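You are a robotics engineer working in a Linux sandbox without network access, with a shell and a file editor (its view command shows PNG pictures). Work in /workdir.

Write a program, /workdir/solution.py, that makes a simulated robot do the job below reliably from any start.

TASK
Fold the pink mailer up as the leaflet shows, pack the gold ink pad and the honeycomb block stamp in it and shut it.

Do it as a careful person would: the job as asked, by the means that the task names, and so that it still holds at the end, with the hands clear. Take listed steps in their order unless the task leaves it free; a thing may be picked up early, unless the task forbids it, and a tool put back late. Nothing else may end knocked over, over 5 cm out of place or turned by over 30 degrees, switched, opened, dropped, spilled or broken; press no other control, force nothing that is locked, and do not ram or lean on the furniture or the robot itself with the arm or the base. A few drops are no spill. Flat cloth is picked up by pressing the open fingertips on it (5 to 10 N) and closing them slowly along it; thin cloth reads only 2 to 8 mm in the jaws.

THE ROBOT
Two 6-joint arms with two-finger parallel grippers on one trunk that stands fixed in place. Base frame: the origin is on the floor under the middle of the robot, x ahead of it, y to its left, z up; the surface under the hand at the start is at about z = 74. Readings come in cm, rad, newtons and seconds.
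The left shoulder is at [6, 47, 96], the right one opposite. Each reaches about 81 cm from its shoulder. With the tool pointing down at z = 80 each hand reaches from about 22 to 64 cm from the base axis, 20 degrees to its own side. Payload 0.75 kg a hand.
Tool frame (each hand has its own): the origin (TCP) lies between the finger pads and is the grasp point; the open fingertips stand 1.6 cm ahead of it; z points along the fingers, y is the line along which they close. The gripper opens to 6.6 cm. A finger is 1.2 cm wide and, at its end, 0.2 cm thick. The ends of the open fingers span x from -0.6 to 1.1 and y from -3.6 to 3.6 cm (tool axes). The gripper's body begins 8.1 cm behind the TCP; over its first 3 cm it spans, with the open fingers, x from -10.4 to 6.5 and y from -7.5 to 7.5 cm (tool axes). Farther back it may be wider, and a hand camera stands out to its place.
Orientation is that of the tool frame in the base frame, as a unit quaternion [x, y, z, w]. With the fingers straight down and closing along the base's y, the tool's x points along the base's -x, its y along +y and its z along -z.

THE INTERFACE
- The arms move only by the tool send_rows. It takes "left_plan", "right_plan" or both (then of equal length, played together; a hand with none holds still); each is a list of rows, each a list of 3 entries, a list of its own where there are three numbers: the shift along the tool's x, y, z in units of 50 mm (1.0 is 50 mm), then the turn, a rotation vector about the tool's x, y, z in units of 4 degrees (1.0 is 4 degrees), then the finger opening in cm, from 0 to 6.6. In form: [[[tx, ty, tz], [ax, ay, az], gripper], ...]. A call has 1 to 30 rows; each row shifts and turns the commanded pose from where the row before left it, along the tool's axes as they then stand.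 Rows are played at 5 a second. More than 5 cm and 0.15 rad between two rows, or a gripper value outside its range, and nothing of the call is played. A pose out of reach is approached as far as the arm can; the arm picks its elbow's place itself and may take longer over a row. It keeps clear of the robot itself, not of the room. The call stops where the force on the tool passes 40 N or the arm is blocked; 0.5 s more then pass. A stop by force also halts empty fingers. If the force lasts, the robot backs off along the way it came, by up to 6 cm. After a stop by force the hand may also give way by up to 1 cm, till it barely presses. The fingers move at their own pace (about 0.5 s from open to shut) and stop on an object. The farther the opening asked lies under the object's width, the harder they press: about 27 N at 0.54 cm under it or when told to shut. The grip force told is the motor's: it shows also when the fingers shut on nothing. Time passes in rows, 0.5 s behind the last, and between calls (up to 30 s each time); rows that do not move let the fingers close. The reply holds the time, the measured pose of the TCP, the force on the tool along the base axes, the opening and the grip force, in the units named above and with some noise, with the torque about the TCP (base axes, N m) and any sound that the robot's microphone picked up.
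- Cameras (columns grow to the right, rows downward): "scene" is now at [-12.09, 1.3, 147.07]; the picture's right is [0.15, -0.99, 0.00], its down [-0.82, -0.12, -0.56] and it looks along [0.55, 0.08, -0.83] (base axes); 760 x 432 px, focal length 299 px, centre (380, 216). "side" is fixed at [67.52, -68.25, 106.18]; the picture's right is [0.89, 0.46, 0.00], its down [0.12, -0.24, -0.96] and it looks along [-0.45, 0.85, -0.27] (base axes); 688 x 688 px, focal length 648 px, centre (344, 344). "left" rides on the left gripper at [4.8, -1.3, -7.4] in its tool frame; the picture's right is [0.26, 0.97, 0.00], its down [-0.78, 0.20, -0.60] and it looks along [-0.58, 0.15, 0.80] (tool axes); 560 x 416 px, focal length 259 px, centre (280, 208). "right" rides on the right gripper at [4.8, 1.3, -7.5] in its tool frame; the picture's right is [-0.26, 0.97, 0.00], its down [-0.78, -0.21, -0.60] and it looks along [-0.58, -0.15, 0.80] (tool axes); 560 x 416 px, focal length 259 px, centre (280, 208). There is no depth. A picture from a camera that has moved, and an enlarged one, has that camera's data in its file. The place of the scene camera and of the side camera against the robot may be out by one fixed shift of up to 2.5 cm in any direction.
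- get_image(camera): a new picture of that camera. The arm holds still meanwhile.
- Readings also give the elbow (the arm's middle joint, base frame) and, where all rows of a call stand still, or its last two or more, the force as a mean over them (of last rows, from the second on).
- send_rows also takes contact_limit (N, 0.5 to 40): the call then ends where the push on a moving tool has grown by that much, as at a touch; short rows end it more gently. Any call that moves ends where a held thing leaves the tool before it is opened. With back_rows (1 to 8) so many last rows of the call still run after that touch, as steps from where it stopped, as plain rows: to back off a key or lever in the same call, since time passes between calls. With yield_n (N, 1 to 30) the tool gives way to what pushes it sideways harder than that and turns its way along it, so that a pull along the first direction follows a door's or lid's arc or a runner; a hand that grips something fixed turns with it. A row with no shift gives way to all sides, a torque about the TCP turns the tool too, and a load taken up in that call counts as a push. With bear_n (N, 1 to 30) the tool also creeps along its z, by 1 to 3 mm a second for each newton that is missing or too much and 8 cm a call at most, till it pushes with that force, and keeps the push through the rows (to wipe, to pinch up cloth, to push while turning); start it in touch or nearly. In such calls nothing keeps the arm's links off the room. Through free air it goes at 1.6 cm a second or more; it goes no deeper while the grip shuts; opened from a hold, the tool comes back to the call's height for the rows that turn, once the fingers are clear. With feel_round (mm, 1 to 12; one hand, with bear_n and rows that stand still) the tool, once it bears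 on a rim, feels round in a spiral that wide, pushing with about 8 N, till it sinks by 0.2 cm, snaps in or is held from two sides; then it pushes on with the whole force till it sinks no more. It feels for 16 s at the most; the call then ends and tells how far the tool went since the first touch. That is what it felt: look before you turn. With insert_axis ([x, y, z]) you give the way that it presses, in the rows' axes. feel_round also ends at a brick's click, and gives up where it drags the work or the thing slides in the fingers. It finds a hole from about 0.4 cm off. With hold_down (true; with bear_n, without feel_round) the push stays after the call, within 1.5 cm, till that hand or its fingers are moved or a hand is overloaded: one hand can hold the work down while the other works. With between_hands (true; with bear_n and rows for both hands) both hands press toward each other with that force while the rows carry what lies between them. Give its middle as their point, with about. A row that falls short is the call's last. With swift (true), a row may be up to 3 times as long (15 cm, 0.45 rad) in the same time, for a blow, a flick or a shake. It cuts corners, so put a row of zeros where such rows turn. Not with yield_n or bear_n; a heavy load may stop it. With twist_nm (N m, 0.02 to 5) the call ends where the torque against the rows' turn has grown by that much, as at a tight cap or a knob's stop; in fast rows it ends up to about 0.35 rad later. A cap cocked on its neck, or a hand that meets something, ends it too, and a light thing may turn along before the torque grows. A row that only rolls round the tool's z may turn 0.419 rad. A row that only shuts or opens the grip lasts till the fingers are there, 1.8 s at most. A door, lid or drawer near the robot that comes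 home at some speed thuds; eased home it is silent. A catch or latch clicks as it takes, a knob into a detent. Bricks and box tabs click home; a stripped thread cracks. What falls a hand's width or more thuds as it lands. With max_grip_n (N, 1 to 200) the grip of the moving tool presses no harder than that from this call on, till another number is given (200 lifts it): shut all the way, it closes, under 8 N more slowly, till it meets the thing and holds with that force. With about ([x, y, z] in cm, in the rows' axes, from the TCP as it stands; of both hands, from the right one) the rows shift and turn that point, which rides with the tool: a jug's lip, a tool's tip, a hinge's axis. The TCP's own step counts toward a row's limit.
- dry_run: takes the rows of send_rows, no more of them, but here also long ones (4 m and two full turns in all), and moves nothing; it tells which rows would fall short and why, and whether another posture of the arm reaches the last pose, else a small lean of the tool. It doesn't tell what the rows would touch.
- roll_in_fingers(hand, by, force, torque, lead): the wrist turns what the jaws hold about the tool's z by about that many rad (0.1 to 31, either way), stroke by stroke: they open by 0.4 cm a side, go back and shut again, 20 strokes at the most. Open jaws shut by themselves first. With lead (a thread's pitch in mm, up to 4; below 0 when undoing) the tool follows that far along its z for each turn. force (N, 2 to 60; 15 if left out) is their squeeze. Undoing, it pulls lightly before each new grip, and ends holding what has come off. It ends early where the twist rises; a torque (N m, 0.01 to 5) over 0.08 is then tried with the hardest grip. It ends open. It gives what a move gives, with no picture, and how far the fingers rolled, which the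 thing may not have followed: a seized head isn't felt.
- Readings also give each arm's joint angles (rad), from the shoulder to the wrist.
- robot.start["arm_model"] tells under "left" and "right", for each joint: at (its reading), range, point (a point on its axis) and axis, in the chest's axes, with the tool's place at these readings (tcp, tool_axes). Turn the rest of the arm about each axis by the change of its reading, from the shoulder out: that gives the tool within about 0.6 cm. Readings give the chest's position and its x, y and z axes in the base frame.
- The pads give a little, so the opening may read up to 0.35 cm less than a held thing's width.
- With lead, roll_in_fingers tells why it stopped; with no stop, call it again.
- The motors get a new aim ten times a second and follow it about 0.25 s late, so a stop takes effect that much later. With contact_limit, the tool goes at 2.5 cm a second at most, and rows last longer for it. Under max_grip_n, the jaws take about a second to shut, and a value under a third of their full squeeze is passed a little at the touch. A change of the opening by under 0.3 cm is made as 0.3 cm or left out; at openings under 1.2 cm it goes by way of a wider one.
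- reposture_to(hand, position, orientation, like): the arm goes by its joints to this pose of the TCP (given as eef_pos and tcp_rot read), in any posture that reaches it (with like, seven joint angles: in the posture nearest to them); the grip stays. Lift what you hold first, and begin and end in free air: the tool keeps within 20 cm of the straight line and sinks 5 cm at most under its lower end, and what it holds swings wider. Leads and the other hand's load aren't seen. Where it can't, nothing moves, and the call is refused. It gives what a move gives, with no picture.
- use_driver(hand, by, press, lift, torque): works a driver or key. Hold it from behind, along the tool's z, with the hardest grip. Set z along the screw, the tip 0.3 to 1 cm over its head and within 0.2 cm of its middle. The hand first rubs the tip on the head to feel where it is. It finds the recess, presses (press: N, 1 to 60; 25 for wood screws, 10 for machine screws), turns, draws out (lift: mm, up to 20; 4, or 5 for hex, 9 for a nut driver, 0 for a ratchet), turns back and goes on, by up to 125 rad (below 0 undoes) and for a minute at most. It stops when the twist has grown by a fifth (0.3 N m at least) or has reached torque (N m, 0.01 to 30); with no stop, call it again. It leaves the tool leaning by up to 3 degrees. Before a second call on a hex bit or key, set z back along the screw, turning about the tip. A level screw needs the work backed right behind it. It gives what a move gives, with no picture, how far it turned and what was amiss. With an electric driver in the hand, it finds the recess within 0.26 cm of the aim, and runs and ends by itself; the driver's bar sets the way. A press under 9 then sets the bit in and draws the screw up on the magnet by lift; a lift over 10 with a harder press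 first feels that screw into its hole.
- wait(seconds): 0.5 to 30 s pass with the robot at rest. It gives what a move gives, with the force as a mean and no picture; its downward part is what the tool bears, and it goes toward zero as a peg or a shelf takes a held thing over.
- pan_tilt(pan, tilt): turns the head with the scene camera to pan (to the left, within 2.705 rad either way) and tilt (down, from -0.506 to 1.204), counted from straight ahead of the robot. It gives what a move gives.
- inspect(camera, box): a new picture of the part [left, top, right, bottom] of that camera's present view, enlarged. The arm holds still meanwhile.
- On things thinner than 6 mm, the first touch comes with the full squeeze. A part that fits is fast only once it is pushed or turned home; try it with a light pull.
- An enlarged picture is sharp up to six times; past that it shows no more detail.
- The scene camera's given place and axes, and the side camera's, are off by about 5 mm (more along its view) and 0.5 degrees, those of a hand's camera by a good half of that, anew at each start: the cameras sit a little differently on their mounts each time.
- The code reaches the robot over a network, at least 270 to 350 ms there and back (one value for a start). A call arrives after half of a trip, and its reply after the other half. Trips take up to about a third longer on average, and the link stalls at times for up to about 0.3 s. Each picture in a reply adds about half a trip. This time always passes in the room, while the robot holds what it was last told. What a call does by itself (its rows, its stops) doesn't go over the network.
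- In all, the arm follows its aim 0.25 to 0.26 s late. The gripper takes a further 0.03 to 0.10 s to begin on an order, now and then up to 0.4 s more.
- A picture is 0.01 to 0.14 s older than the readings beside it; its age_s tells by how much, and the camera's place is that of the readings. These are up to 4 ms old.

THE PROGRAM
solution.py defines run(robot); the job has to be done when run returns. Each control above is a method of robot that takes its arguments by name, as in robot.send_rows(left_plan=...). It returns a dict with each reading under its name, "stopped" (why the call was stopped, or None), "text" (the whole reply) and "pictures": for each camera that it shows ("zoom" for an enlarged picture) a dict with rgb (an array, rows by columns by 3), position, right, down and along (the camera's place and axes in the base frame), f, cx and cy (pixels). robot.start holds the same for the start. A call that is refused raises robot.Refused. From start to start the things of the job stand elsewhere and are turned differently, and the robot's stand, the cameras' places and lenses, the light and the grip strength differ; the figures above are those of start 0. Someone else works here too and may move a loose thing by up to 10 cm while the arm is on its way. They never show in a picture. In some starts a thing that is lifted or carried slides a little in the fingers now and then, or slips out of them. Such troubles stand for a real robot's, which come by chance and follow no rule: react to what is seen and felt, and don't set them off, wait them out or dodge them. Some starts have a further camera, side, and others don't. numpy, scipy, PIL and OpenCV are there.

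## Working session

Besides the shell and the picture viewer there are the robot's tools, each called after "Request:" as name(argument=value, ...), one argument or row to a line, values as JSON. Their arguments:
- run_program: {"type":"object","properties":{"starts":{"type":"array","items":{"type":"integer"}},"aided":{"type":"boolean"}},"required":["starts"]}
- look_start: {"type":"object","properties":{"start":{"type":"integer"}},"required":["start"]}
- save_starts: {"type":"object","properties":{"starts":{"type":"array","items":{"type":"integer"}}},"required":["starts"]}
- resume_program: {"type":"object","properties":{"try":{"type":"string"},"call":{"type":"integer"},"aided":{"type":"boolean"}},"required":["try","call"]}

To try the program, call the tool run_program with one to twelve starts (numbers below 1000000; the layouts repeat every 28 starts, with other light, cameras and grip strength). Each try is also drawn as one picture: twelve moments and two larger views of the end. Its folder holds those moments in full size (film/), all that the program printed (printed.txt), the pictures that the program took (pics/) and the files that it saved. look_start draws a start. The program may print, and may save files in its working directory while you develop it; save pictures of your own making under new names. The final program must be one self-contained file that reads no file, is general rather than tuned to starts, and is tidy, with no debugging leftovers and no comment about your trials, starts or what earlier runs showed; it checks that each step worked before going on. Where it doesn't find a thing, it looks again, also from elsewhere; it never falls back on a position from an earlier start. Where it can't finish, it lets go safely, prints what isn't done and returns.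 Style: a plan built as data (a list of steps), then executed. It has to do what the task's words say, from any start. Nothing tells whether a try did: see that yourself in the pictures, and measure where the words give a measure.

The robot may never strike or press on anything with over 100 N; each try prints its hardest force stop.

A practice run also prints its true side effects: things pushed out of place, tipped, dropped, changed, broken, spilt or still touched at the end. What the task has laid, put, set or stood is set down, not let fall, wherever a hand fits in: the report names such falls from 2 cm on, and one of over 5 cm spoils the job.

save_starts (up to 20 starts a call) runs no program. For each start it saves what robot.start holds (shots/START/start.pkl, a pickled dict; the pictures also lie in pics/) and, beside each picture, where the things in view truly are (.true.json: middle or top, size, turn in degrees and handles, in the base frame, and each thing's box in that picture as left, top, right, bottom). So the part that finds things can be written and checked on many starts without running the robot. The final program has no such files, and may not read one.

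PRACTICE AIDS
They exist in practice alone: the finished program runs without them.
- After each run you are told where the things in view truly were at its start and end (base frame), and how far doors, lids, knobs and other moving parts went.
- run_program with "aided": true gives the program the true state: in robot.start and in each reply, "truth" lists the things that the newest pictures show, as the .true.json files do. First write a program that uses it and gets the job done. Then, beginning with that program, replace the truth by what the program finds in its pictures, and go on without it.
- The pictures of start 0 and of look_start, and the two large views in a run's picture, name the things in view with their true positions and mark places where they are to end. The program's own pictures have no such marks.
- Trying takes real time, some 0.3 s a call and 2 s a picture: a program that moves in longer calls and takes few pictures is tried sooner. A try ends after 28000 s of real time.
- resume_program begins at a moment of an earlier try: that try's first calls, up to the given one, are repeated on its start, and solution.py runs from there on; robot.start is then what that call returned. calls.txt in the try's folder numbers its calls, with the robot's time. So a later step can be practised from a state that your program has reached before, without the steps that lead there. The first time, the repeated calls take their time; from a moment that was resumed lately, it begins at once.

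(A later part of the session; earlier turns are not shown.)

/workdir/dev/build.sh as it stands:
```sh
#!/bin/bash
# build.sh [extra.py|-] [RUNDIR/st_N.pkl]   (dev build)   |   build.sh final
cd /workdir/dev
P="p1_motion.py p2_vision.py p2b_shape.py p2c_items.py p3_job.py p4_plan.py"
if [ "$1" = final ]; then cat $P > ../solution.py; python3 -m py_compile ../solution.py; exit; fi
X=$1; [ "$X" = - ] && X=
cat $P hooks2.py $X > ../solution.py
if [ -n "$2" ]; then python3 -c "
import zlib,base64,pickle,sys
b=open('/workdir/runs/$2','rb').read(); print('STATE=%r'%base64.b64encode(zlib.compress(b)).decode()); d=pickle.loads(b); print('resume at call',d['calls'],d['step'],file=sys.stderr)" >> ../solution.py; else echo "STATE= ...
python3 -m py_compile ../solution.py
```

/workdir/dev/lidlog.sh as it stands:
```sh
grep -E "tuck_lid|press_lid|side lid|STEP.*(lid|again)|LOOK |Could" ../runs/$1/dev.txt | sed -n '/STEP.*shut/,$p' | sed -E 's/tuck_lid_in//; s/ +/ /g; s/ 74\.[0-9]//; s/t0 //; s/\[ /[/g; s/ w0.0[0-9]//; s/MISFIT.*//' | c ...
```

```bash
cd /workdir/dev; sh lidlog.sh 082_start6 12
```

```text
 959 | lid=43 | 33.8 -2.9 -87 r[-2.7 -2.5 12.4] e[-0.1 -0. 0.2] F[4 -2 6] w3.60 l[-1.9 5.9 4.5] e[-0. -0.9 -0.1] F[-6 -8 4]
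 961 | lid=49 tuck=111 | 33.8 -2.8 -87 r[-2.8 -2.6 11. ] e[-0.3 -0.2 0.3] F[-3 0 8] w3.96 l[-2. 6.1 4.1] e[0. -0.3 -0.1] F[5 10 -1]
 963 | lid=56 tuck=116 | 33.7 -2.8 -87 r[-2.8 -2.6 9.8] e[-0.4 -0.3 0.4] F[-2 -1 6] w4.17 l[-2.2 5.9 3.9] e[-0.2 -0.6 -0.3] F[-5 -7 3]
 965 | lid=62 tuck=115 | 33.9 -2.9 -87 r[-2.7 -2.7 8.7] e[-0.5 -0.5 0.4] F[-2 -2 6] w4.53 l[-2.1 5.9 4.3] e[-0.1 -0.9 -0.2] F[-4 -7 4]
 967 | lid=70 tuck=109 | 34.1 -2.9 -86 r[-2.6 -2.6 7.7] e[-0.5 -0.6 0.4] F[-1 -3 7] w5.16 l[-2.1 6.1 4.2] e[-0.2 -1. -0.2] F[-5 -7 5]
 969 press_lid | lid=91 tuck=88 | 33.9 -3.2 -86 r[-2.1 -3.7 6.3] e[0.4 0.4 -0.3] F[4 -1 16] w6.60
 971 press_lid | | 33.7 -3.3 -86 r[-2.2 -4.2 13.4] e[0.2 -0.1 -0.8] F[1 0 -4] w6.60
 LOOK 976 q0.25 [33.5 -3.3 -85.2] err [-0.2 0. -0.1] lid=81 tuck=75 
 ! side lid 90 true 91.1 [0.1 -0. 1. ] [14, 1, -9, -13, -16, -34, -37, -39, -44, -47, -46, -47, -46]
 LOOK 985 q0.48 [33.7 -3.3 -85.1] err [-0. 0. -0.1] 
```

```bash
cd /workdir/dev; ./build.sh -
```

```text
(no output)
```

Request:
run_program(
  starts=[0,8,10,11,12,13],
  aided=true,
)

```text
start 0: the program ran to its end; ended at 1079 s after 755 calls; force stops 2, the hardest at 47 N; side effects: none; picture: runs/083_start0/film.png
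truly, at the start (base frame, cm): pink mailer middle [25.8, 13.6, 74.1], turned -64.0 degrees; gold ink pad middle [34.8, 40.5, 74.9], turned 41.0 degrees; pink mailer inside top [26.1, 13.8, 74.3], turned -64.0 degrees; honeycomb block stamp middle [31.3, -25.3, 74.9], turned 76.0 degrees; pink mailer right wall top middle [32.8, -0.5, 74.1], turned to 0.0 degrees (shut 90.0, open 0.0); pink mailer right inner wall middle [34.2, -3.5, 74.1], turned to 0.0 degrees (shut 90.0, open 0.0); pink mailer right outer wall middle [31.3, 2.5, 74.1], turned to -0.0 degrees (shut 90.0, open 0.0); pink mailer right front ear middle [23.0, -0.7, 74.1], turned to -0.0 degrees (shut 90.0, open 0.0); pink mailer right back ear middle [38.8, 7.1, 74.1], turned to 0.0 degrees (shut 90.0, open 0.0); pink mailer left lid wing middle [37.1, 30.9, 74.1], turned to 0.0 degrees (shut 90.0, open 0.0); pink mailer front wall middle [17.8, 9.7, 74.1], turned to 0.0 degrees (shut 90.0, open 0.0); pink mailer left back ear middle [28.5, 27.9, 74.1], turned to 0.0 degrees (shut 90.0, open 0.0); pink mailer back wall middle [33.8, 17.6, 74.1], turned to -0.0 degrees (shut 90.0, open 0.0); pink mailer right lid wing middle [46.4, 12.1, 74.1], turned to 0.0 degrees (shut 90.0, open 0.0); pink mailer tuck flap middle [49.2, 25.2, 74.1], turned to -0.0 degrees (shut 90.0, open 0.0); napkin middle [58.0, 61.1, 76.7], its own corners [[47.9, 71.7, 78.5], [51.7, 58.0, 74.0], [67.2, 51.6, 74.8], [73.1, 59.7, 75.5]], 23% lying open
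truly, at the end (base frame, cm): pink mailer middle [45.7, 0.1, 74.1], turned -67.0 degrees; gold ink pad middle [34.8, 40.5, 74.9], turned 41.0 degrees; pink mailer inside top [46.1, 0.2, 74.3], turned -67.0 degrees; honeycomb block stamp middle [36.2, -36.4, 74.9], turned 75.0 degrees; pink mailer left inner wall middle [38.4, 17.7, 74.3], turned to 0.1 degrees (shut 90.0, open 0.0); pink mailer left wall top middle [39.7, 14.6, 74.2], turned to 0.1 degrees (shut 90.0, open 0.0); pink mailer left lid wing middle [51.3, 13.7, 85.2], turned to 0.1 degrees (shut 90.0, open 0.0); pink mailer right front ear middle [45.4, -10.4, 77.7], turned to 78.0 degrees (shut 90.0, open 0.0); pink mailer left back ear middle [46.3, 11.6, 77.7], turned to 56.2 degrees (shut 90.0, open 0.0); pink mailer right inner wall middle [50.3, -11.0, 81.2], turned to 34.1 degrees (shut 90.0, open 0.0); pink mailer left outer wall middle [41.0, 11.5, 74.2], turned to 0.6 degrees (shut 90.0, open 0.0); pink mailer left front ear middle [37.6, 7.7, 77.6], turned to 62.8 degrees (shut 90.0, open 0.0); pink mailer right wall top middle [51.0, -12.7, 78.6], turned to 53.2 degrees (shut 90.0, open 0.0); pink mailer right outer wall middle [50.2, -10.7, 76.2], turned to 41.7 degrees (shut 90.0, open 0.0); napkin middle [58.0, 61.1, 76.7], its own corners [[47.9, 71.7, 78.5], [51.7, 58.0, 74.0], [67.2, 51.6, 74.8], [73.1, 59.7, 75.5]], 23% lying open; pink mailer front wall middle [39.4, -2.5, 77.0], turned to 73.2 degrees (shut 90.0, open 0.0)
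truly, parts that move: pink mailer right wall top turns from 90 (shut) to 0 (open) degrees: 0 at the start, 0 to 99.7 on the way, 53.2 at the end; pink mailer right inner wall turns from 90 (shut) to 0 (open) degrees: 0 at the start, -0.1 to 119.3 on the way, 34.1 at the end; pink mailer right outer wall turns from 90 (shut) to 0 (open) degrees: -0 at the start, -0 to 95.3 on the way, 41.7 at the end; pink mailer right front ear turns from 90 (shut) to 0 (open) degrees: -0 at the start, -14.7 to 149.3 on the way, 78 at the end; pink mailer right back ear turns from 90 (shut) to 0 (open) degrees: 0 at the start, -15.1 to 142.8 on the way, 88.1 at the end; pink mailer left lid wing turns from 90 (shut) to 0 (open) degrees: 0 at the start, 0 to 0.2 on the way, 0.1 at the end; pink mailer front wall turns from 90 (shut) to 0 (open) degrees: 0 at the start, 0 to 134.4 on the way, 73.2 at the end; pink mailer left back ear turns from 90 (shut) to 0 (open) degrees: 0 at the start, -0.6 to 140.1 on the way, 56.2 at the end
UNDONE: roll the right side over and lock it | repeated: [['move the honeycomb block stamp out of the way', 2], ['slide the mailer to x = 27', 2], ['slide the mailer to x = 39', 3], ['roll the right side over and lock it', 3]] lid -0.4

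start 8: the program ran to its end; ended at 1308 s after 919 calls; force stops 0; side effects: none; picture: runs/083_start8/film.png
truly, at the start (base frame, cm): pink mailer middle [26.8, -3.7, 74.1], turned -67.0 degrees; gold ink pad middle [40.4, 28.7, 74.9], turned 137.0 degrees; pink mailer inside top [27.1, -3.6, 74.3], turned -67.0 degrees; honeycomb block stamp middle [32.3, -35.8, 74.9], turned -11.0 degrees; pink mailer right inner wall middle [34.2, -21.3, 74.1], turned to 0.0 degrees (shut 90.0, open 0.0); pink mailer right wall top middle [32.9, -18.3, 74.1], turned to 0.0 degrees (shut 90.0, open 0.0); pink mailer right outer wall middle [31.6, -15.2, 74.1], turned to -0.0 degrees (shut 90.0, open 0.0); pink mailer right back ear middle [39.4, -11.0, 74.1], turned to 0.0 degrees (shut 90.0, open 0.0); pink mailer right front ear middle [23.1, -17.9, 74.1], turned to -0.0 degrees (shut 90.0, open 0.0); pink mailer right lid wing middle [47.3, -6.4, 74.1], turned to 0.0 degrees (shut 90.0, open 0.0); pink mailer left back ear middle [30.4, 10.4, 74.1], turned to 0.0 degrees (shut 90.0, open 0.0); pink mailer back wall middle [35.0, -0.3, 74.1], turned to -0.0 degrees (shut 90.0, open 0.0); pink mailer left lid wing middle [39.2, 12.8, 74.1], turned to 0.0 degrees (shut 90.0, open 0.0); pink mailer front wall middle [18.5, -7.2, 74.1], turned to 0.0 degrees (shut 90.0, open 0.0); pink mailer left outer wall middle [22.0, 7.7, 74.1], turned to -0.0 degrees (shut 90.0, open 0.0); pink mailer left wall top middle [20.6, 10.8, 74.1], turned to 0.0 degrees (shut 90.0, open 0.0)
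truly, at the end (base frame, cm): pink mailer middle [33.3, -3.1, 74.1], turned -86.0 degrees; gold ink pad middle [34.0, 0.5, 75.2], turned 92.0 degrees; pink mailer inside top [33.7, -3.1, 74.3], turned -86.0 degrees; honeycomb block stamp middle [33.6, -6.6, 75.2], turned 93.0 degrees; pink mailer right wall top middle [33.9, -12.1, 80.3], turned to 81.3 degrees (shut 90.0, open 0.0); pink mailer right front ear middle [30.6, -12.3, 77.1], turned to 89.5 degrees (shut 90.0, open 0.0); pink mailer right outer wall middle [33.9, -12.4, 77.2], turned to 89.6 degrees (shut 90.0, open 0.0); pink mailer right inner wall middle [33.9, -11.7, 77.4], turned to 98.0 degrees (shut 90.0, open 0.0); pink mailer right lid wing middle [33.9, -11.1, 77.8], turned to 94.7 degrees (shut 90.0, open 0.0); pink mailer right back ear middle [37.1, -11.9, 77.0], turned to 89.5 degrees (shut 90.0, open 0.0); pink mailer left wall top middle [32.7, 5.9, 80.3], turned to 80.4 degrees (shut 90.0, open 0.0); pink mailer left outer wall middle [32.7, 6.2, 77.2], turned to 89.6 degrees (shut 90.0, open 0.0); pink mailer left front ear middle [29.4, 5.7, 77.1], turned to 89.5 degrees (shut 90.0, open 0.0); pink mailer left inner wall middle [32.8, 5.5, 77.4], turned to 98.8 degrees (shut 90.0, open 0.0); pink mailer left back ear middle [35.9, 6.1, 77.0], turned to 89.5 degrees (shut 90.0, open 0.0); pink mailer left lid wing middle [32.8, 4.9, 77.8], turned to 94.6 degrees (shut 90.0, open 0.0)
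truly, parts that move: pink mailer right inner wall turns from 90 (shut) to 0 (open) degrees: 0 at the start, 0 to 109.4 on the way, 98 at the end; pink mailer right wall top turns from 90 (shut) to 0 (open) degrees: 0 at the start, 0 to 97.1 on the way, 81.3 at the end; pink mailer right outer wall turns from 90 (shut) to 0 (open) degrees: -0 at the start, -0 to 95.6 on the way, 89.6 at the end; pink mailer right back ear turns from 90 (shut) to 0 (open) degrees: 0 at the start, -12.2 to 143.9 on the way, 89.5 at the end; pink mailer right front ear turns from 90 (shut) to 0 (open) degrees: -0 at the start, -19.9 to 143.9 on the way, 89.5 at the end; pink mailer right lid wing turns from 90 (shut) to 0 (open) degrees: 0 at the start, -22.8 to 172 on the way, 94.7 at the end; pink mailer left back ear turns from 90 (shut) to 0 (open) degrees: 0 at the start, -0.1 to 160.4 on the way, 89.5 at the end; pink mailer back wall turns from 90 (shut) to 0 (open) degrees: -0 at the start, -0 to 131.6 on the way, 91.2 at the end
ALL DONE | repeated: [['slide the mailer to x = 27', 2], ['slide the mailer to x = 39', 2]] lid 91.1

start 10: the program ran to its end; ended at 1365 s after 989 calls; force stops 0; side effects: none; picture: runs/083_start10/film.png
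truly, at the start (base frame, cm): pink mailer middle [35.1, -3.3, 74.1], turned -119.0 degrees; gold ink pad middle [41.6, 27.4, 74.9], turned -137.0 degrees; pink mailer inside top [35.5, -3.5, 74.3], turned -119.0 degrees; honeycomb block stamp middle [39.9, -32.1, 74.9], turned -126.0 degrees; pink mailer right back ear middle [37.2, -17.7, 74.1], turned to 0.0 degrees (shut 90.0, open 0.0); pink mailer right lid wing middle [45.6, -21.1, 74.1], turned to 0.0 degrees (shut 90.0, open 0.0); pink mailer right wall top middle [27.4, -17.1, 74.1], turned to 0.0 degrees (shut 90.0, open 0.0); pink mailer right outer wall middle [29.1, -14.1, 74.1], turned to -0.0 degrees (shut 90.0, open 0.0); pink mailer right inner wall middle [25.8, -20.0, 74.1], turned to 0.0 degrees (shut 90.0, open 0.0); pink mailer left front ear middle [33.0, 11.1, 74.1], turned to -0.0 degrees (shut 90.0, open 0.0); pink mailer back wall middle [42.9, -7.6, 74.1], turned to -0.0 degrees (shut 90.0, open 0.0); pink mailer front wall middle [27.3, 1.0, 74.1], turned to 0.0 degrees (shut 90.0, open 0.0); pink mailer lid middle [50.6, -11.9, 74.1], turned to -0.0 degrees (shut 90.0, open 0.0); pink mailer right front ear middle [21.8, -9.2, 74.1], turned to -0.0 degrees (shut 90.0, open 0.0); pink mailer left outer wall middle [41.1, 7.6, 74.1], turned to -0.0 degrees (shut 90.0, open 0.0); pink mailer left wall top middle [42.8, 10.5, 74.1], turned to 0.0 degrees (shut 90.0, open 0.0)
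truly, at the end (base frame, cm): pink mailer middle [34.5, -3.2, 74.1], turned -84.0 degrees; gold ink pad middle [35.0, 0.4, 75.2], turned 95.0 degrees; pink mailer inside top [34.9, -3.2, 74.3], turned -84.0 degrees; honeycomb block stamp middle [35.5, -6.7, 75.2], turned -84.0 degrees; pink mailer right wall top middle [35.5, -12.2, 80.3], turned to 80.4 degrees (shut 90.0, open 0.0); pink mailer right front ear middle [32.2, -12.6, 77.1], turned to 89.5 degrees (shut 90.0, open 0.0); pink mailer right outer wall middle [35.6, -12.5, 77.2], turned to 89.6 degrees (shut 90.0, open 0.0); pink mailer right inner wall middle [35.5, -11.8, 77.4], turned to 98.9 degrees (shut 90.0, open 0.0); pink mailer right lid wing middle [35.4, -11.2, 77.8], turned to 93.6 degrees (shut 90.0, open 0.0); pink mailer right back ear middle [38.7, -11.8, 77.0], turned to 89.5 degrees (shut 90.0, open 0.0); pink mailer left wall top middle [33.6, 5.7, 80.3], turned to 80.6 degrees (shut 90.0, open 0.0); pink mailer left outer wall middle [33.5, 6.1, 77.2], turned to 89.6 degrees (shut 90.0, open 0.0); pink mailer left front ear middle [30.3, 5.4, 77.1], turned to 89.5 degrees (shut 90.0, open 0.0); pink mailer lid middle [34.6, -3.2, 80.0], turned to 91.1 degrees (shut 90.0, open 0.0); pink mailer left inner wall middle [33.6, 5.4, 77.4], turned to 98.7 degrees (shut 90.0, open 0.0); pink mailer left back ear middle [36.7, 6.1, 77.0], turned to 89.5 degrees (shut 90.0, open 0.0)
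truly, parts that move: pink mailer right back ear turns from 90 (shut) to 0 (open) degrees: 0 at the start, -10.2 to 143.8 on the way, 89.5 at the end; pink mailer right lid wing turns from 90 (shut) to 0 (open) degrees: 0 at the start, -21.2 to 172 on the way, 93.6 at the end; pink mailer right wall top turns from 90 (shut) to 0 (open) degrees: 0 at the start, 0 to 97.7 on the way, 80.4 at the end; pink mailer right outer wall turns from 90 (shut) to 0 (open) degrees: -0 at the start, -0 to 94.4 on the way, 89.6 at the end; pink mailer right inner wall turns from 90 (shut) to 0 (open) degrees: 0 at the start, 0 to 110.5 on the way, 98.9 at the end; pink mailer left front ear turns from 90 (shut) to 0 (open) degrees: -0 at the start, -19.1 to 152.6 on the way, 89.5 at the end; pink mailer back wall turns from 90 (shut) to 0 (open) degrees: -0 at the start, -0 to 132.5 on the way, 91.2 at the end; pink mailer front wall turns from 90 (shut) to 0 (open) degrees: 0 at the start, 0 to 144 on the way, 89.2 at the end
ALL DONE | repeated: [['slide the mailer to x = 27', 2], ['slide the mailer to x = 39', 2]] lid 91.1

start 11: the program ran to its end; ended at 457 s after 311 calls; force stops 1, the hardest at 40 N; side effects: none; picture: runs/083_start11/film.png
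truly, at the start (base frame, cm): pink mailer middle [29.7, -2.7, 74.1], turned -114.0 degrees; gold ink pad middle [31.2, 27.6, 74.9], turned 21.0 degrees; pink mailer inside top [30.1, -2.9, 74.3], turned -114.0 degrees; honeycomb block stamp middle [33.3, -31.7, 74.9], turned 62.0 degrees; pink mailer right back ear middle [32.9, -16.9, 74.1], turned to 0.0 degrees (shut 90.0, open 0.0); pink mailer left wall top middle [36.2, 11.7, 74.1], turned to 0.0 degrees (shut 90.0, open 0.0); pink mailer left inner wall middle [37.6, 14.7, 74.1], turned to 0.0 degrees (shut 90.0, open 0.0); pink mailer left outer wall middle [34.8, 8.6, 74.1], turned to -0.0 degrees (shut 90.0, open 0.0); pink mailer left front ear middle [26.5, 11.5, 74.1], turned to -0.0 degrees (shut 90.0, open 0.0); pink mailer right outer wall middle [24.6, -14.0, 74.1], turned to -0.0 degrees (shut 90.0, open 0.0); pink mailer right wall top middle [23.2, -17.1, 74.1], turned to 0.0 degrees (shut 90.0, open 0.0); pink mailer back wall middle [37.9, -6.4, 74.1], turned to -0.0 degrees (shut 90.0, open 0.0); pink mailer right lid wing middle [41.6, -19.6, 74.1], turned to 0.0 degrees (shut 90.0, open 0.0); pink mailer right inner wall middle [21.8, -20.1, 74.1], turned to 0.0 degrees (shut 90.0, open 0.0); pink mailer left back ear middle [42.5, 4.2, 74.1], turned to 0.0 degrees (shut 90.0, open 0.0); pink mailer lid middle [45.8, -10.0, 74.1], turned to -0.0 degrees (shut 90.0, open 0.0)
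truly, at the end (base frame, cm): pink mailer middle [27.8, 0.9, 74.1], turned -89.0 degrees; gold ink pad middle [36.7, 36.7, 74.9], turned -75.0 degrees; pink mailer inside top [28.2, 0.9, 74.3], turned -89.0 degrees; honeycomb block stamp middle [36.2, -37.0, 74.9], turned 76.0 degrees; pink mailer left inner wall middle [27.5, 20.0, 74.2], turned to -0.1 degrees (shut 90.0, open 0.0); pink mailer right inner wall middle [28.2, -18.2, 74.2], turned to -0.0 degrees (shut 90.0, open 0.0); pink mailer left wall top middle [27.5, 16.7, 74.2], turned to -0.1 degrees (shut 90.0, open 0.0); pink mailer right wall top middle [28.1, -14.9, 74.2], turned to -0.1 degrees (shut 90.0, open 0.0); pink mailer left outer wall middle [27.6, 13.3, 74.2], turned to 0.3 degrees (shut 90.0, open 0.0); pink mailer left back ear middle [36.4, 12.7, 74.2], turned to 0.4 degrees (shut 90.0, open 0.0); pink mailer right outer wall middle [28.1, -11.5, 74.2], turned to 0.4 degrees (shut 90.0, open 0.0); pink mailer right back ear middle [36.8, -10.0, 75.7], turned to 36.7 degrees (shut 90.0, open 0.0); pink mailer left front ear middle [18.8, 12.3, 74.2], turned to 0.1 degrees (shut 90.0, open 0.0); pink mailer right front ear middle [19.2, -10.9, 74.2], turned to 0.1 degrees (shut 90.0, open 0.0); pink mailer left lid wing middle [45.5, 11.7, 74.2], turned to 0.1 degrees (shut 90.0, open 0.0); napkin middle [58.1, 56.1, 76.7], its own corners [[47.9, 66.7, 78.5], [51.7, 53.0, 74.0], [67.2, 46.5, 74.8], [73.1, 54.6, 75.5]], 23% lying open
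truly, parts that move: pink mailer right back ear turns from 90 (shut) to 0 (open) degrees: 0 at the start, -0.1 to 86.6 on the way, 36.7 at the end; pink mailer left wall top turns from 90 (shut) to 0 (open) degrees: 0 at the start, -0.1 to 0 on the way, -0.1 at the end; pink mailer left inner wall turns from 90 (shut) to 0 (open) degrees: 0 at the start, -0.1 to 0 on the way, -0.1 at the end; pink mailer left outer wall turns from 90 (shut) to 0 (open) degrees: -0 at the start, -0 to 0.5 on the way, 0.3 at the end; pink mailer left front ear turns from 90 (shut) to 0 (open) degrees: -0 at the start, -0 to 0.1 on the way, 0.1 at the end; pink mailer right outer wall turns from 90 (shut) to 0 (open) degrees: -0 at the start, -0 to 0.6 on the way, 0.4 at the end; pink mailer right wall top turns from 90 (shut) to 0 (open) degrees: 0 at the start, -0.1 to 0 on the way, -0.1 at the end; pink mailer back wall turns from 90 (shut) to 0 (open) degrees: -0 at the start, -0 to 1.8 on the way, 0 at the end
UNDONE: lift the back wall | repeated: [['slide the mailer to x = 27', 2], ['lift the back wall', 4]] lid 0.2

start 12: the program ran to its end; ended at 560 s after 433 calls; force stops 1, the hardest at 40 N; side effects: none; picture: runs/083_start12/film.png
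truly, at the start (base frame, cm): pink mailer middle [29.6, -13.9, 74.1], turned -97.0 degrees; gold ink pad middle [37.4, 27.8, 74.9], turned -120.0 degrees; pink mailer inside top [30.0, -13.9, 74.3], turned -97.0 degrees; honeycomb block stamp middle [35.0, -39.7, 74.9], turned 128.0 degrees; pink mailer left wall top middle [31.5, 1.8, 74.1], turned to 0.0 degrees (shut 90.0, open 0.0); pink mailer left inner wall middle [31.9, 5.1, 74.1], turned to 0.0 degrees (shut 90.0, open 0.0); pink mailer left outer wall middle [31.1, -1.6, 74.1], turned to -0.0 degrees (shut 90.0, open 0.0); pink mailer left front ear middle [22.2, -1.3, 74.1], turned to -0.0 degrees (shut 90.0, open 0.0); pink mailer right lid wing middle [46.0, -26.4, 74.1], turned to 0.0 degrees (shut 90.0, open 0.0); pink mailer left back ear middle [39.7, -3.4, 74.1], turned to 0.0 degrees (shut 90.0, open 0.0); pink mailer right back ear middle [37.0, -26.5, 74.1], turned to 0.0 degrees (shut 90.0, open 0.0); pink mailer right inner wall middle [27.3, -32.9, 74.1], turned to 0.0 degrees (shut 90.0, open 0.0); pink mailer front wall middle [20.7, -12.8, 74.1], turned to 0.0 degrees (shut 90.0, open 0.0); pink mailer right wall top middle [27.7, -29.6, 74.1], turned to 0.0 degrees (shut 90.0, open 0.0); pink mailer right outer wall middle [28.1, -26.2, 74.1], turned to -0.0 degrees (shut 90.0, open 0.0); pink mailer back wall middle [38.5, -15.0, 74.1], turned to -0.0 degrees (shut 90.0, open 0.0)
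truly, at the end (base frame, cm): pink mailer middle [28.0, 0.0, 74.1], turned -88.0 degrees; gold ink pad middle [35.7, 37.1, 74.9], turned 106.0 degrees; pink mailer inside top [28.4, 0.0, 74.3], turned -88.0 degrees; honeycomb block stamp middle [40.5, -36.8, 74.9], turned -105.0 degrees; pink mailer right inner wall middle [28.7, -19.1, 74.2], turned to -0.1 degrees (shut 90.0, open 0.0); pink mailer left inner wall middle [27.4, 19.1, 74.2], turned to -0.0 degrees (shut 90.0, open 0.0); pink mailer right wall top middle [28.6, -15.8, 74.2], turned to -0.1 degrees (shut 90.0, open 0.0); pink mailer left wall top middle [27.5, 15.8, 74.2], turned to -0.0 degrees (shut 90.0, open 0.0); pink mailer right outer wall middle [28.5, -12.4, 74.2], turned to 0.2 degrees (shut 90.0, open 0.0); pink mailer left outer wall middle [27.6, 12.4, 74.2], turned to 0.4 degrees (shut 90.0, open 0.0); pink mailer right back ear middle [37.2, -10.8, 75.7], turned to 36.3 degrees (shut 90.0, open 0.0); pink mailer left back ear middle [36.4, 11.9, 74.2], turned to 0.3 degrees (shut 90.0, open 0.0); pink mailer right front ear middle [19.6, -11.9, 74.2], turned to 0.0 degrees (shut 90.0, open 0.0); napkin middle [58.1, 51.1, 76.7], its own corners [[47.9, 61.7, 78.5], [51.7, 48.0, 74.0], [67.2, 41.5, 74.8], [73.1, 49.6, 75.5]], 23% lying open; pink mailer left front ear middle [18.8, 11.3, 74.2], turned to 0.1 degrees (shut 90.0, open 0.0); pink mailer left lid wing middle [45.5, 11.1, 74.2], turned to 0.1 degrees (shut 90.0, open 0.0)
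truly, parts that move: pink mailer left wall top turns from 90 (shut) to 0 (open) degrees: 0 at the start, 0 to 0 on the way, -0 at the end; pink mailer left inner wall turns from 90 (shut) to 0 (open) degrees: 0 at the start, 0 to 0 on the way, -0 at the end; pink mailer left outer wall turns from 90 (shut) to 0 (open) degrees: -0 at the start, -0 to 0.6 on the way, 0.4 at the end; pink mailer left front ear turns from 90 (shut) to 0 (open) degrees: -0 at the start, -0 to 0.1 on the way, 0.1 at the end; pink mailer right lid wing turns from 90 (shut) to 0 (open) degrees: 0 at the start, 0 to 0.1 on the way, 0.1 at the end; pink mailer left back ear turns from 90 (shut) to 0 (open) degrees: 0 at the start, -0.1 to 0.3 on the way, 0.3 at the end; pink mailer right back ear turns from 90 (shut) to 0 (open) degrees: 0 at the start, -0.2 to 54.9 on the way, 36.3 at the end; pink mailer right inner wall turns from 90 (shut) to 0 (open) degrees: 0 at the start, -0.1 to 0 on the way, -0.1 at the end
UNDONE: lift the back wall | repeated: [['move the honeycomb block stamp out of the way', 2], ['lift the back wall', 4]] lid 0.2

start 13: the program ran to its end; ended at 461 s after 301 calls; force stops 1, the hardest at 40 N; side effects: none; picture: runs/083_start13/film.png
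truly, at the start (base frame, cm): pink mailer middle [27.8, -10.3, 74.1], turned -111.0 degrees; gold ink pad middle [39.0, 27.4, 74.9], turned 149.0 degrees; pink mailer inside top [28.2, -10.4, 74.3], turned -111.0 degrees; honeycomb block stamp middle [36.1, -38.0, 74.9], turned -132.0 degrees; pink mailer right lid wing middle [40.8, -26.4, 74.1], turned to 0.0 degrees (shut 90.0, open 0.0); pink mailer right back ear middle [31.9, -24.3, 74.1], turned to 0.0 degrees (shut 90.0, open 0.0); pink mailer left outer wall middle [32.3, 1.3, 74.1], turned to -0.0 degrees (shut 90.0, open 0.0); pink mailer left wall top middle [33.5, 4.5, 74.1], turned to 0.0 degrees (shut 90.0, open 0.0); pink mailer left front ear middle [23.8, 3.7, 74.1], turned to -0.0 degrees (shut 90.0, open 0.0); pink mailer left inner wall middle [34.7, 7.6, 74.1], turned to 0.0 degrees (shut 90.0, open 0.0); pink mailer right inner wall middle [21.0, -28.1, 74.1], turned to 0.0 degrees (shut 90.0, open 0.0); pink mailer right wall top middle [22.2, -25.0, 74.1], turned to 0.0 degrees (shut 90.0, open 0.0); pink mailer right outer wall middle [23.4, -21.8, 74.1], turned to -0.0 degrees (shut 90.0, open 0.0); pink mailer left back ear middle [40.2, -2.6, 74.1], turned to 0.0 degrees (shut 90.0, open 0.0); pink mailer front wall middle [19.5, -7.1, 74.1], turned to 0.0 degrees (shut 90.0, open 0.0); pink mailer lid middle [44.4, -16.6, 74.1], turned to -0.0 degrees (shut 90.0, open 0.0)
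truly, at the end (base frame, cm): pink mailer middle [27.9, 0.5, 74.2], turned -90.0 degrees; gold ink pad middle [36.7, 36.6, 74.9], turned 104.0 degrees; pink mailer inside top [28.3, 0.5, 74.3], turned -90.0 degrees; honeycomb block stamp middle [36.1, -38.0, 74.9], turned -132.0 degrees; pink mailer left inner wall middle [28.0, 19.6, 74.2], turned to -0.1 degrees (shut 90.0, open 0.0); pink mailer right inner wall middle [27.8, -18.6, 74.2], turned to -0.0 degrees (shut 90.0, open 0.0); pink mailer left wall top middle [28.0, 16.3, 74.2], turned to -0.1 degrees (shut 90.0, open 0.0); pink mailer right wall top middle [27.8, -15.3, 74.2], turned to -0.1 degrees (shut 90.0, open 0.0); pink mailer left outer wall middle [28.0, 12.9, 74.2], turned to 0.4 degrees (shut 90.0, open 0.0); pink mailer right outer wall middle [27.8, -11.9, 74.2], turned to 0.5 degrees (shut 90.0, open 0.0); pink mailer right back ear middle [36.6, -10.7, 75.7], turned to 35.9 degrees (shut 90.0, open 0.0); pink mailer left back ear middle [36.8, 12.0, 74.2], turned to 0.3 degrees (shut 90.0, open 0.0); pink mailer left front ear middle [19.1, 12.2, 74.2], turned to 0.1 degrees (shut 90.0, open 0.0); napkin middle [58.1, 51.1, 76.7], its own corners [[47.9, 61.7, 78.5], [51.7, 48.0, 74.0], [67.2, 41.5, 74.8], [73.1, 49.6, 75.5]], 23% lying open; pink mailer right front ear middle [19.0, -11.1, 74.2], turned to 0.1 degrees (shut 90.0, open 0.0); pink mailer left lid wing middle [45.8, 10.8, 74.2], turned to 0.1 degrees (shut 90.0, open 0.0)
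truly, parts that move: pink mailer right lid wing turns from 90 (shut) to 0 (open) degrees: 0 at the start, 0 to 0.1 on the way, 0.1 at the end; pink mailer right back ear turns from 90 (shut) to 0 (open) degrees: 0 at the start, -0.1 to 86.9 on the way, 35.9 at the end; pink mailer left outer wall turns from 90 (shut) to 0 (open) degrees: -0 at the start, -0 to 0.8 on the way, 0.4 at the end; pink mailer left wall top turns from 90 (shut) to 0 (open) degrees: 0 at the start, -0.1 to 0 on the way, -0.1 at the end; pink mailer left front ear turns from 90 (shut) to 0 (open) degrees: -0 at the start, -0 to 0.1 on the way, 0.1 at the end; pink mailer left inner wall turns from 90 (shut) to 0 (open) degrees: 0 at the start, -0.1 to 0 on the way, -0.1 at the end; pink mailer right inner wall turns from 90 (shut) to 0 (open) degrees: 0 at the start, 0 to 0 on the way, -0 at the end; pink mailer right wall top turns from 90 (shut) to 0 (open) degrees: 0 at the start, -0.1 to 0 on the way, -0.1 at the end
UNDONE: lift the back wall | repeated: [['slide the mailer to x = 27', 2], ['lift the back wall', 4]] lid 0.0
```

```bash
cd /workdir/dev; ls; wc -l p*.py; cat s.sh; ls ../runs | tail -12
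```

```text
a1.png
a2.png
build.sh
c1.py
c2.py
c3.py
c4.py
c5.py
clear.py
e1.py
e2.py
e3.py
e4.py
e5.py
fits.pkl
geom.py
hooks.py
hooks2.py
kin.py
lib0.py
lidlog.sh
m1.png
m2.png
mock.py
mont.py
p1_motion.py
p2_vision.py
p2b_shape.bak
p2b_shape.py
p2c_items.py
p3_job.bak1
p3_job.bak2
p3_job.bak3
p3_job.py
p3_job_054.py
p4_plan.py
s.sh
summ.py
t1.py
t10.py
t11.py
t2.py
t3.py
t4.py
t5.py
t6.py
t7.py
t8.py
t9.py
v1.py
v2.py
v3.py
v4.py
v5.py
v6.py
vis0.py
x1.py
x10.py
x11.py
x12.py
x13.py
x14.py
x15.py
x16.py
x17.py
x2.py
x3.py
x4.py
x5.py
x6.py
x7.py
x8.py
x9.py
   291 p1_motion.py
   254 p2_vision.py
   183 p2b_shape.py
    47 p2c_items.py
   733 p3_job.py
   415 p3_job_054.py
   102 p4_plan.py
  2025 total
#!/bin/bash
# s.sh RUNDIR [from-call [to-call]] : summary (steps+looks) or detail
python3 - "$@" <<'P'
import sys,re
L=open('/workdir/runs/%s/dev.txt'%sys.argv[1]).read().split('\n')
def mis(l):
    a,_,b=l.partition('MISFIT'); m=[x for x in re.findall(r'(\w+) (-?\d+)/(-?\d+)',b) if abs(int(x[1])-int(x[2]))>11]
    return a.strip()+(' MIS '+' '.join('%s %s/%s'%x for x in m) if m else '')
def sq(l): return re.sub(r' +',' ',l).replace('[ ','[').replace(' ]',']').replace('. ',' ').replace('.]',']').replace('-0 ','0 ').strip()
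if len(sys.argv)==2:
    out=[]
    for l in L:
        if l.startswith('STEP'): out.append([re.sub(r' the| over and lock it| out of the way| mailer to x =| gold ink| honeycomb block','',l[5:]),'',''])
        elif l.startswith(' LOOK '):
            m=re.match(r' LOOK \d+ (q\S+) (\[.*?\]) err (\[.*?\])(.*)',mis(l).join([' ',''])); e=[float(x) for x in m[3][1:-1].split()]
            out[-1][1]=(m[2] if 'slide' in out[-1][0] or 'shut' in out[-1][0] else '')+(' ERR'+m[3] if max(abs(e[0]),abs(e[1]),abs(e[2])/3)>.35 else '')+re.sub(r' [LR](top|in)=[0-3]\b','',m[4])+(' '+m[1] if float(m[1][1:])<.15 else '')
        elif l.startswith(('Could','Cannot','Trace')): out[-1][2]+=' !'+l.split(': ',1)[-1][:90]
        elif l.startswith('NOT'): out[-1][2]+=' NOT'
        elif l.startswith('  !'): out[-1][2]+=' '+l[3:80]
    print(' | '.join(sq(' '.join(o)) for o in out))
else:
    a=int(sys.argv[2]); b=int(sys.argv[3]) if len(sys.argv)>3 else 1e9; c=0
    for l in L:
        m=re.search(r'\d+',l)
        if m and not l.startswith(('NOT','Could','Cannot')): c=int(m[0])
        if a<=c<=b: print(sq(mis(l))[:230])
P
079_start7
079_start8
079_start9
080_start8
081_start7
082_start6
083_start0
083_start10
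083_start11
083_start12
083_start13
083_start8
```

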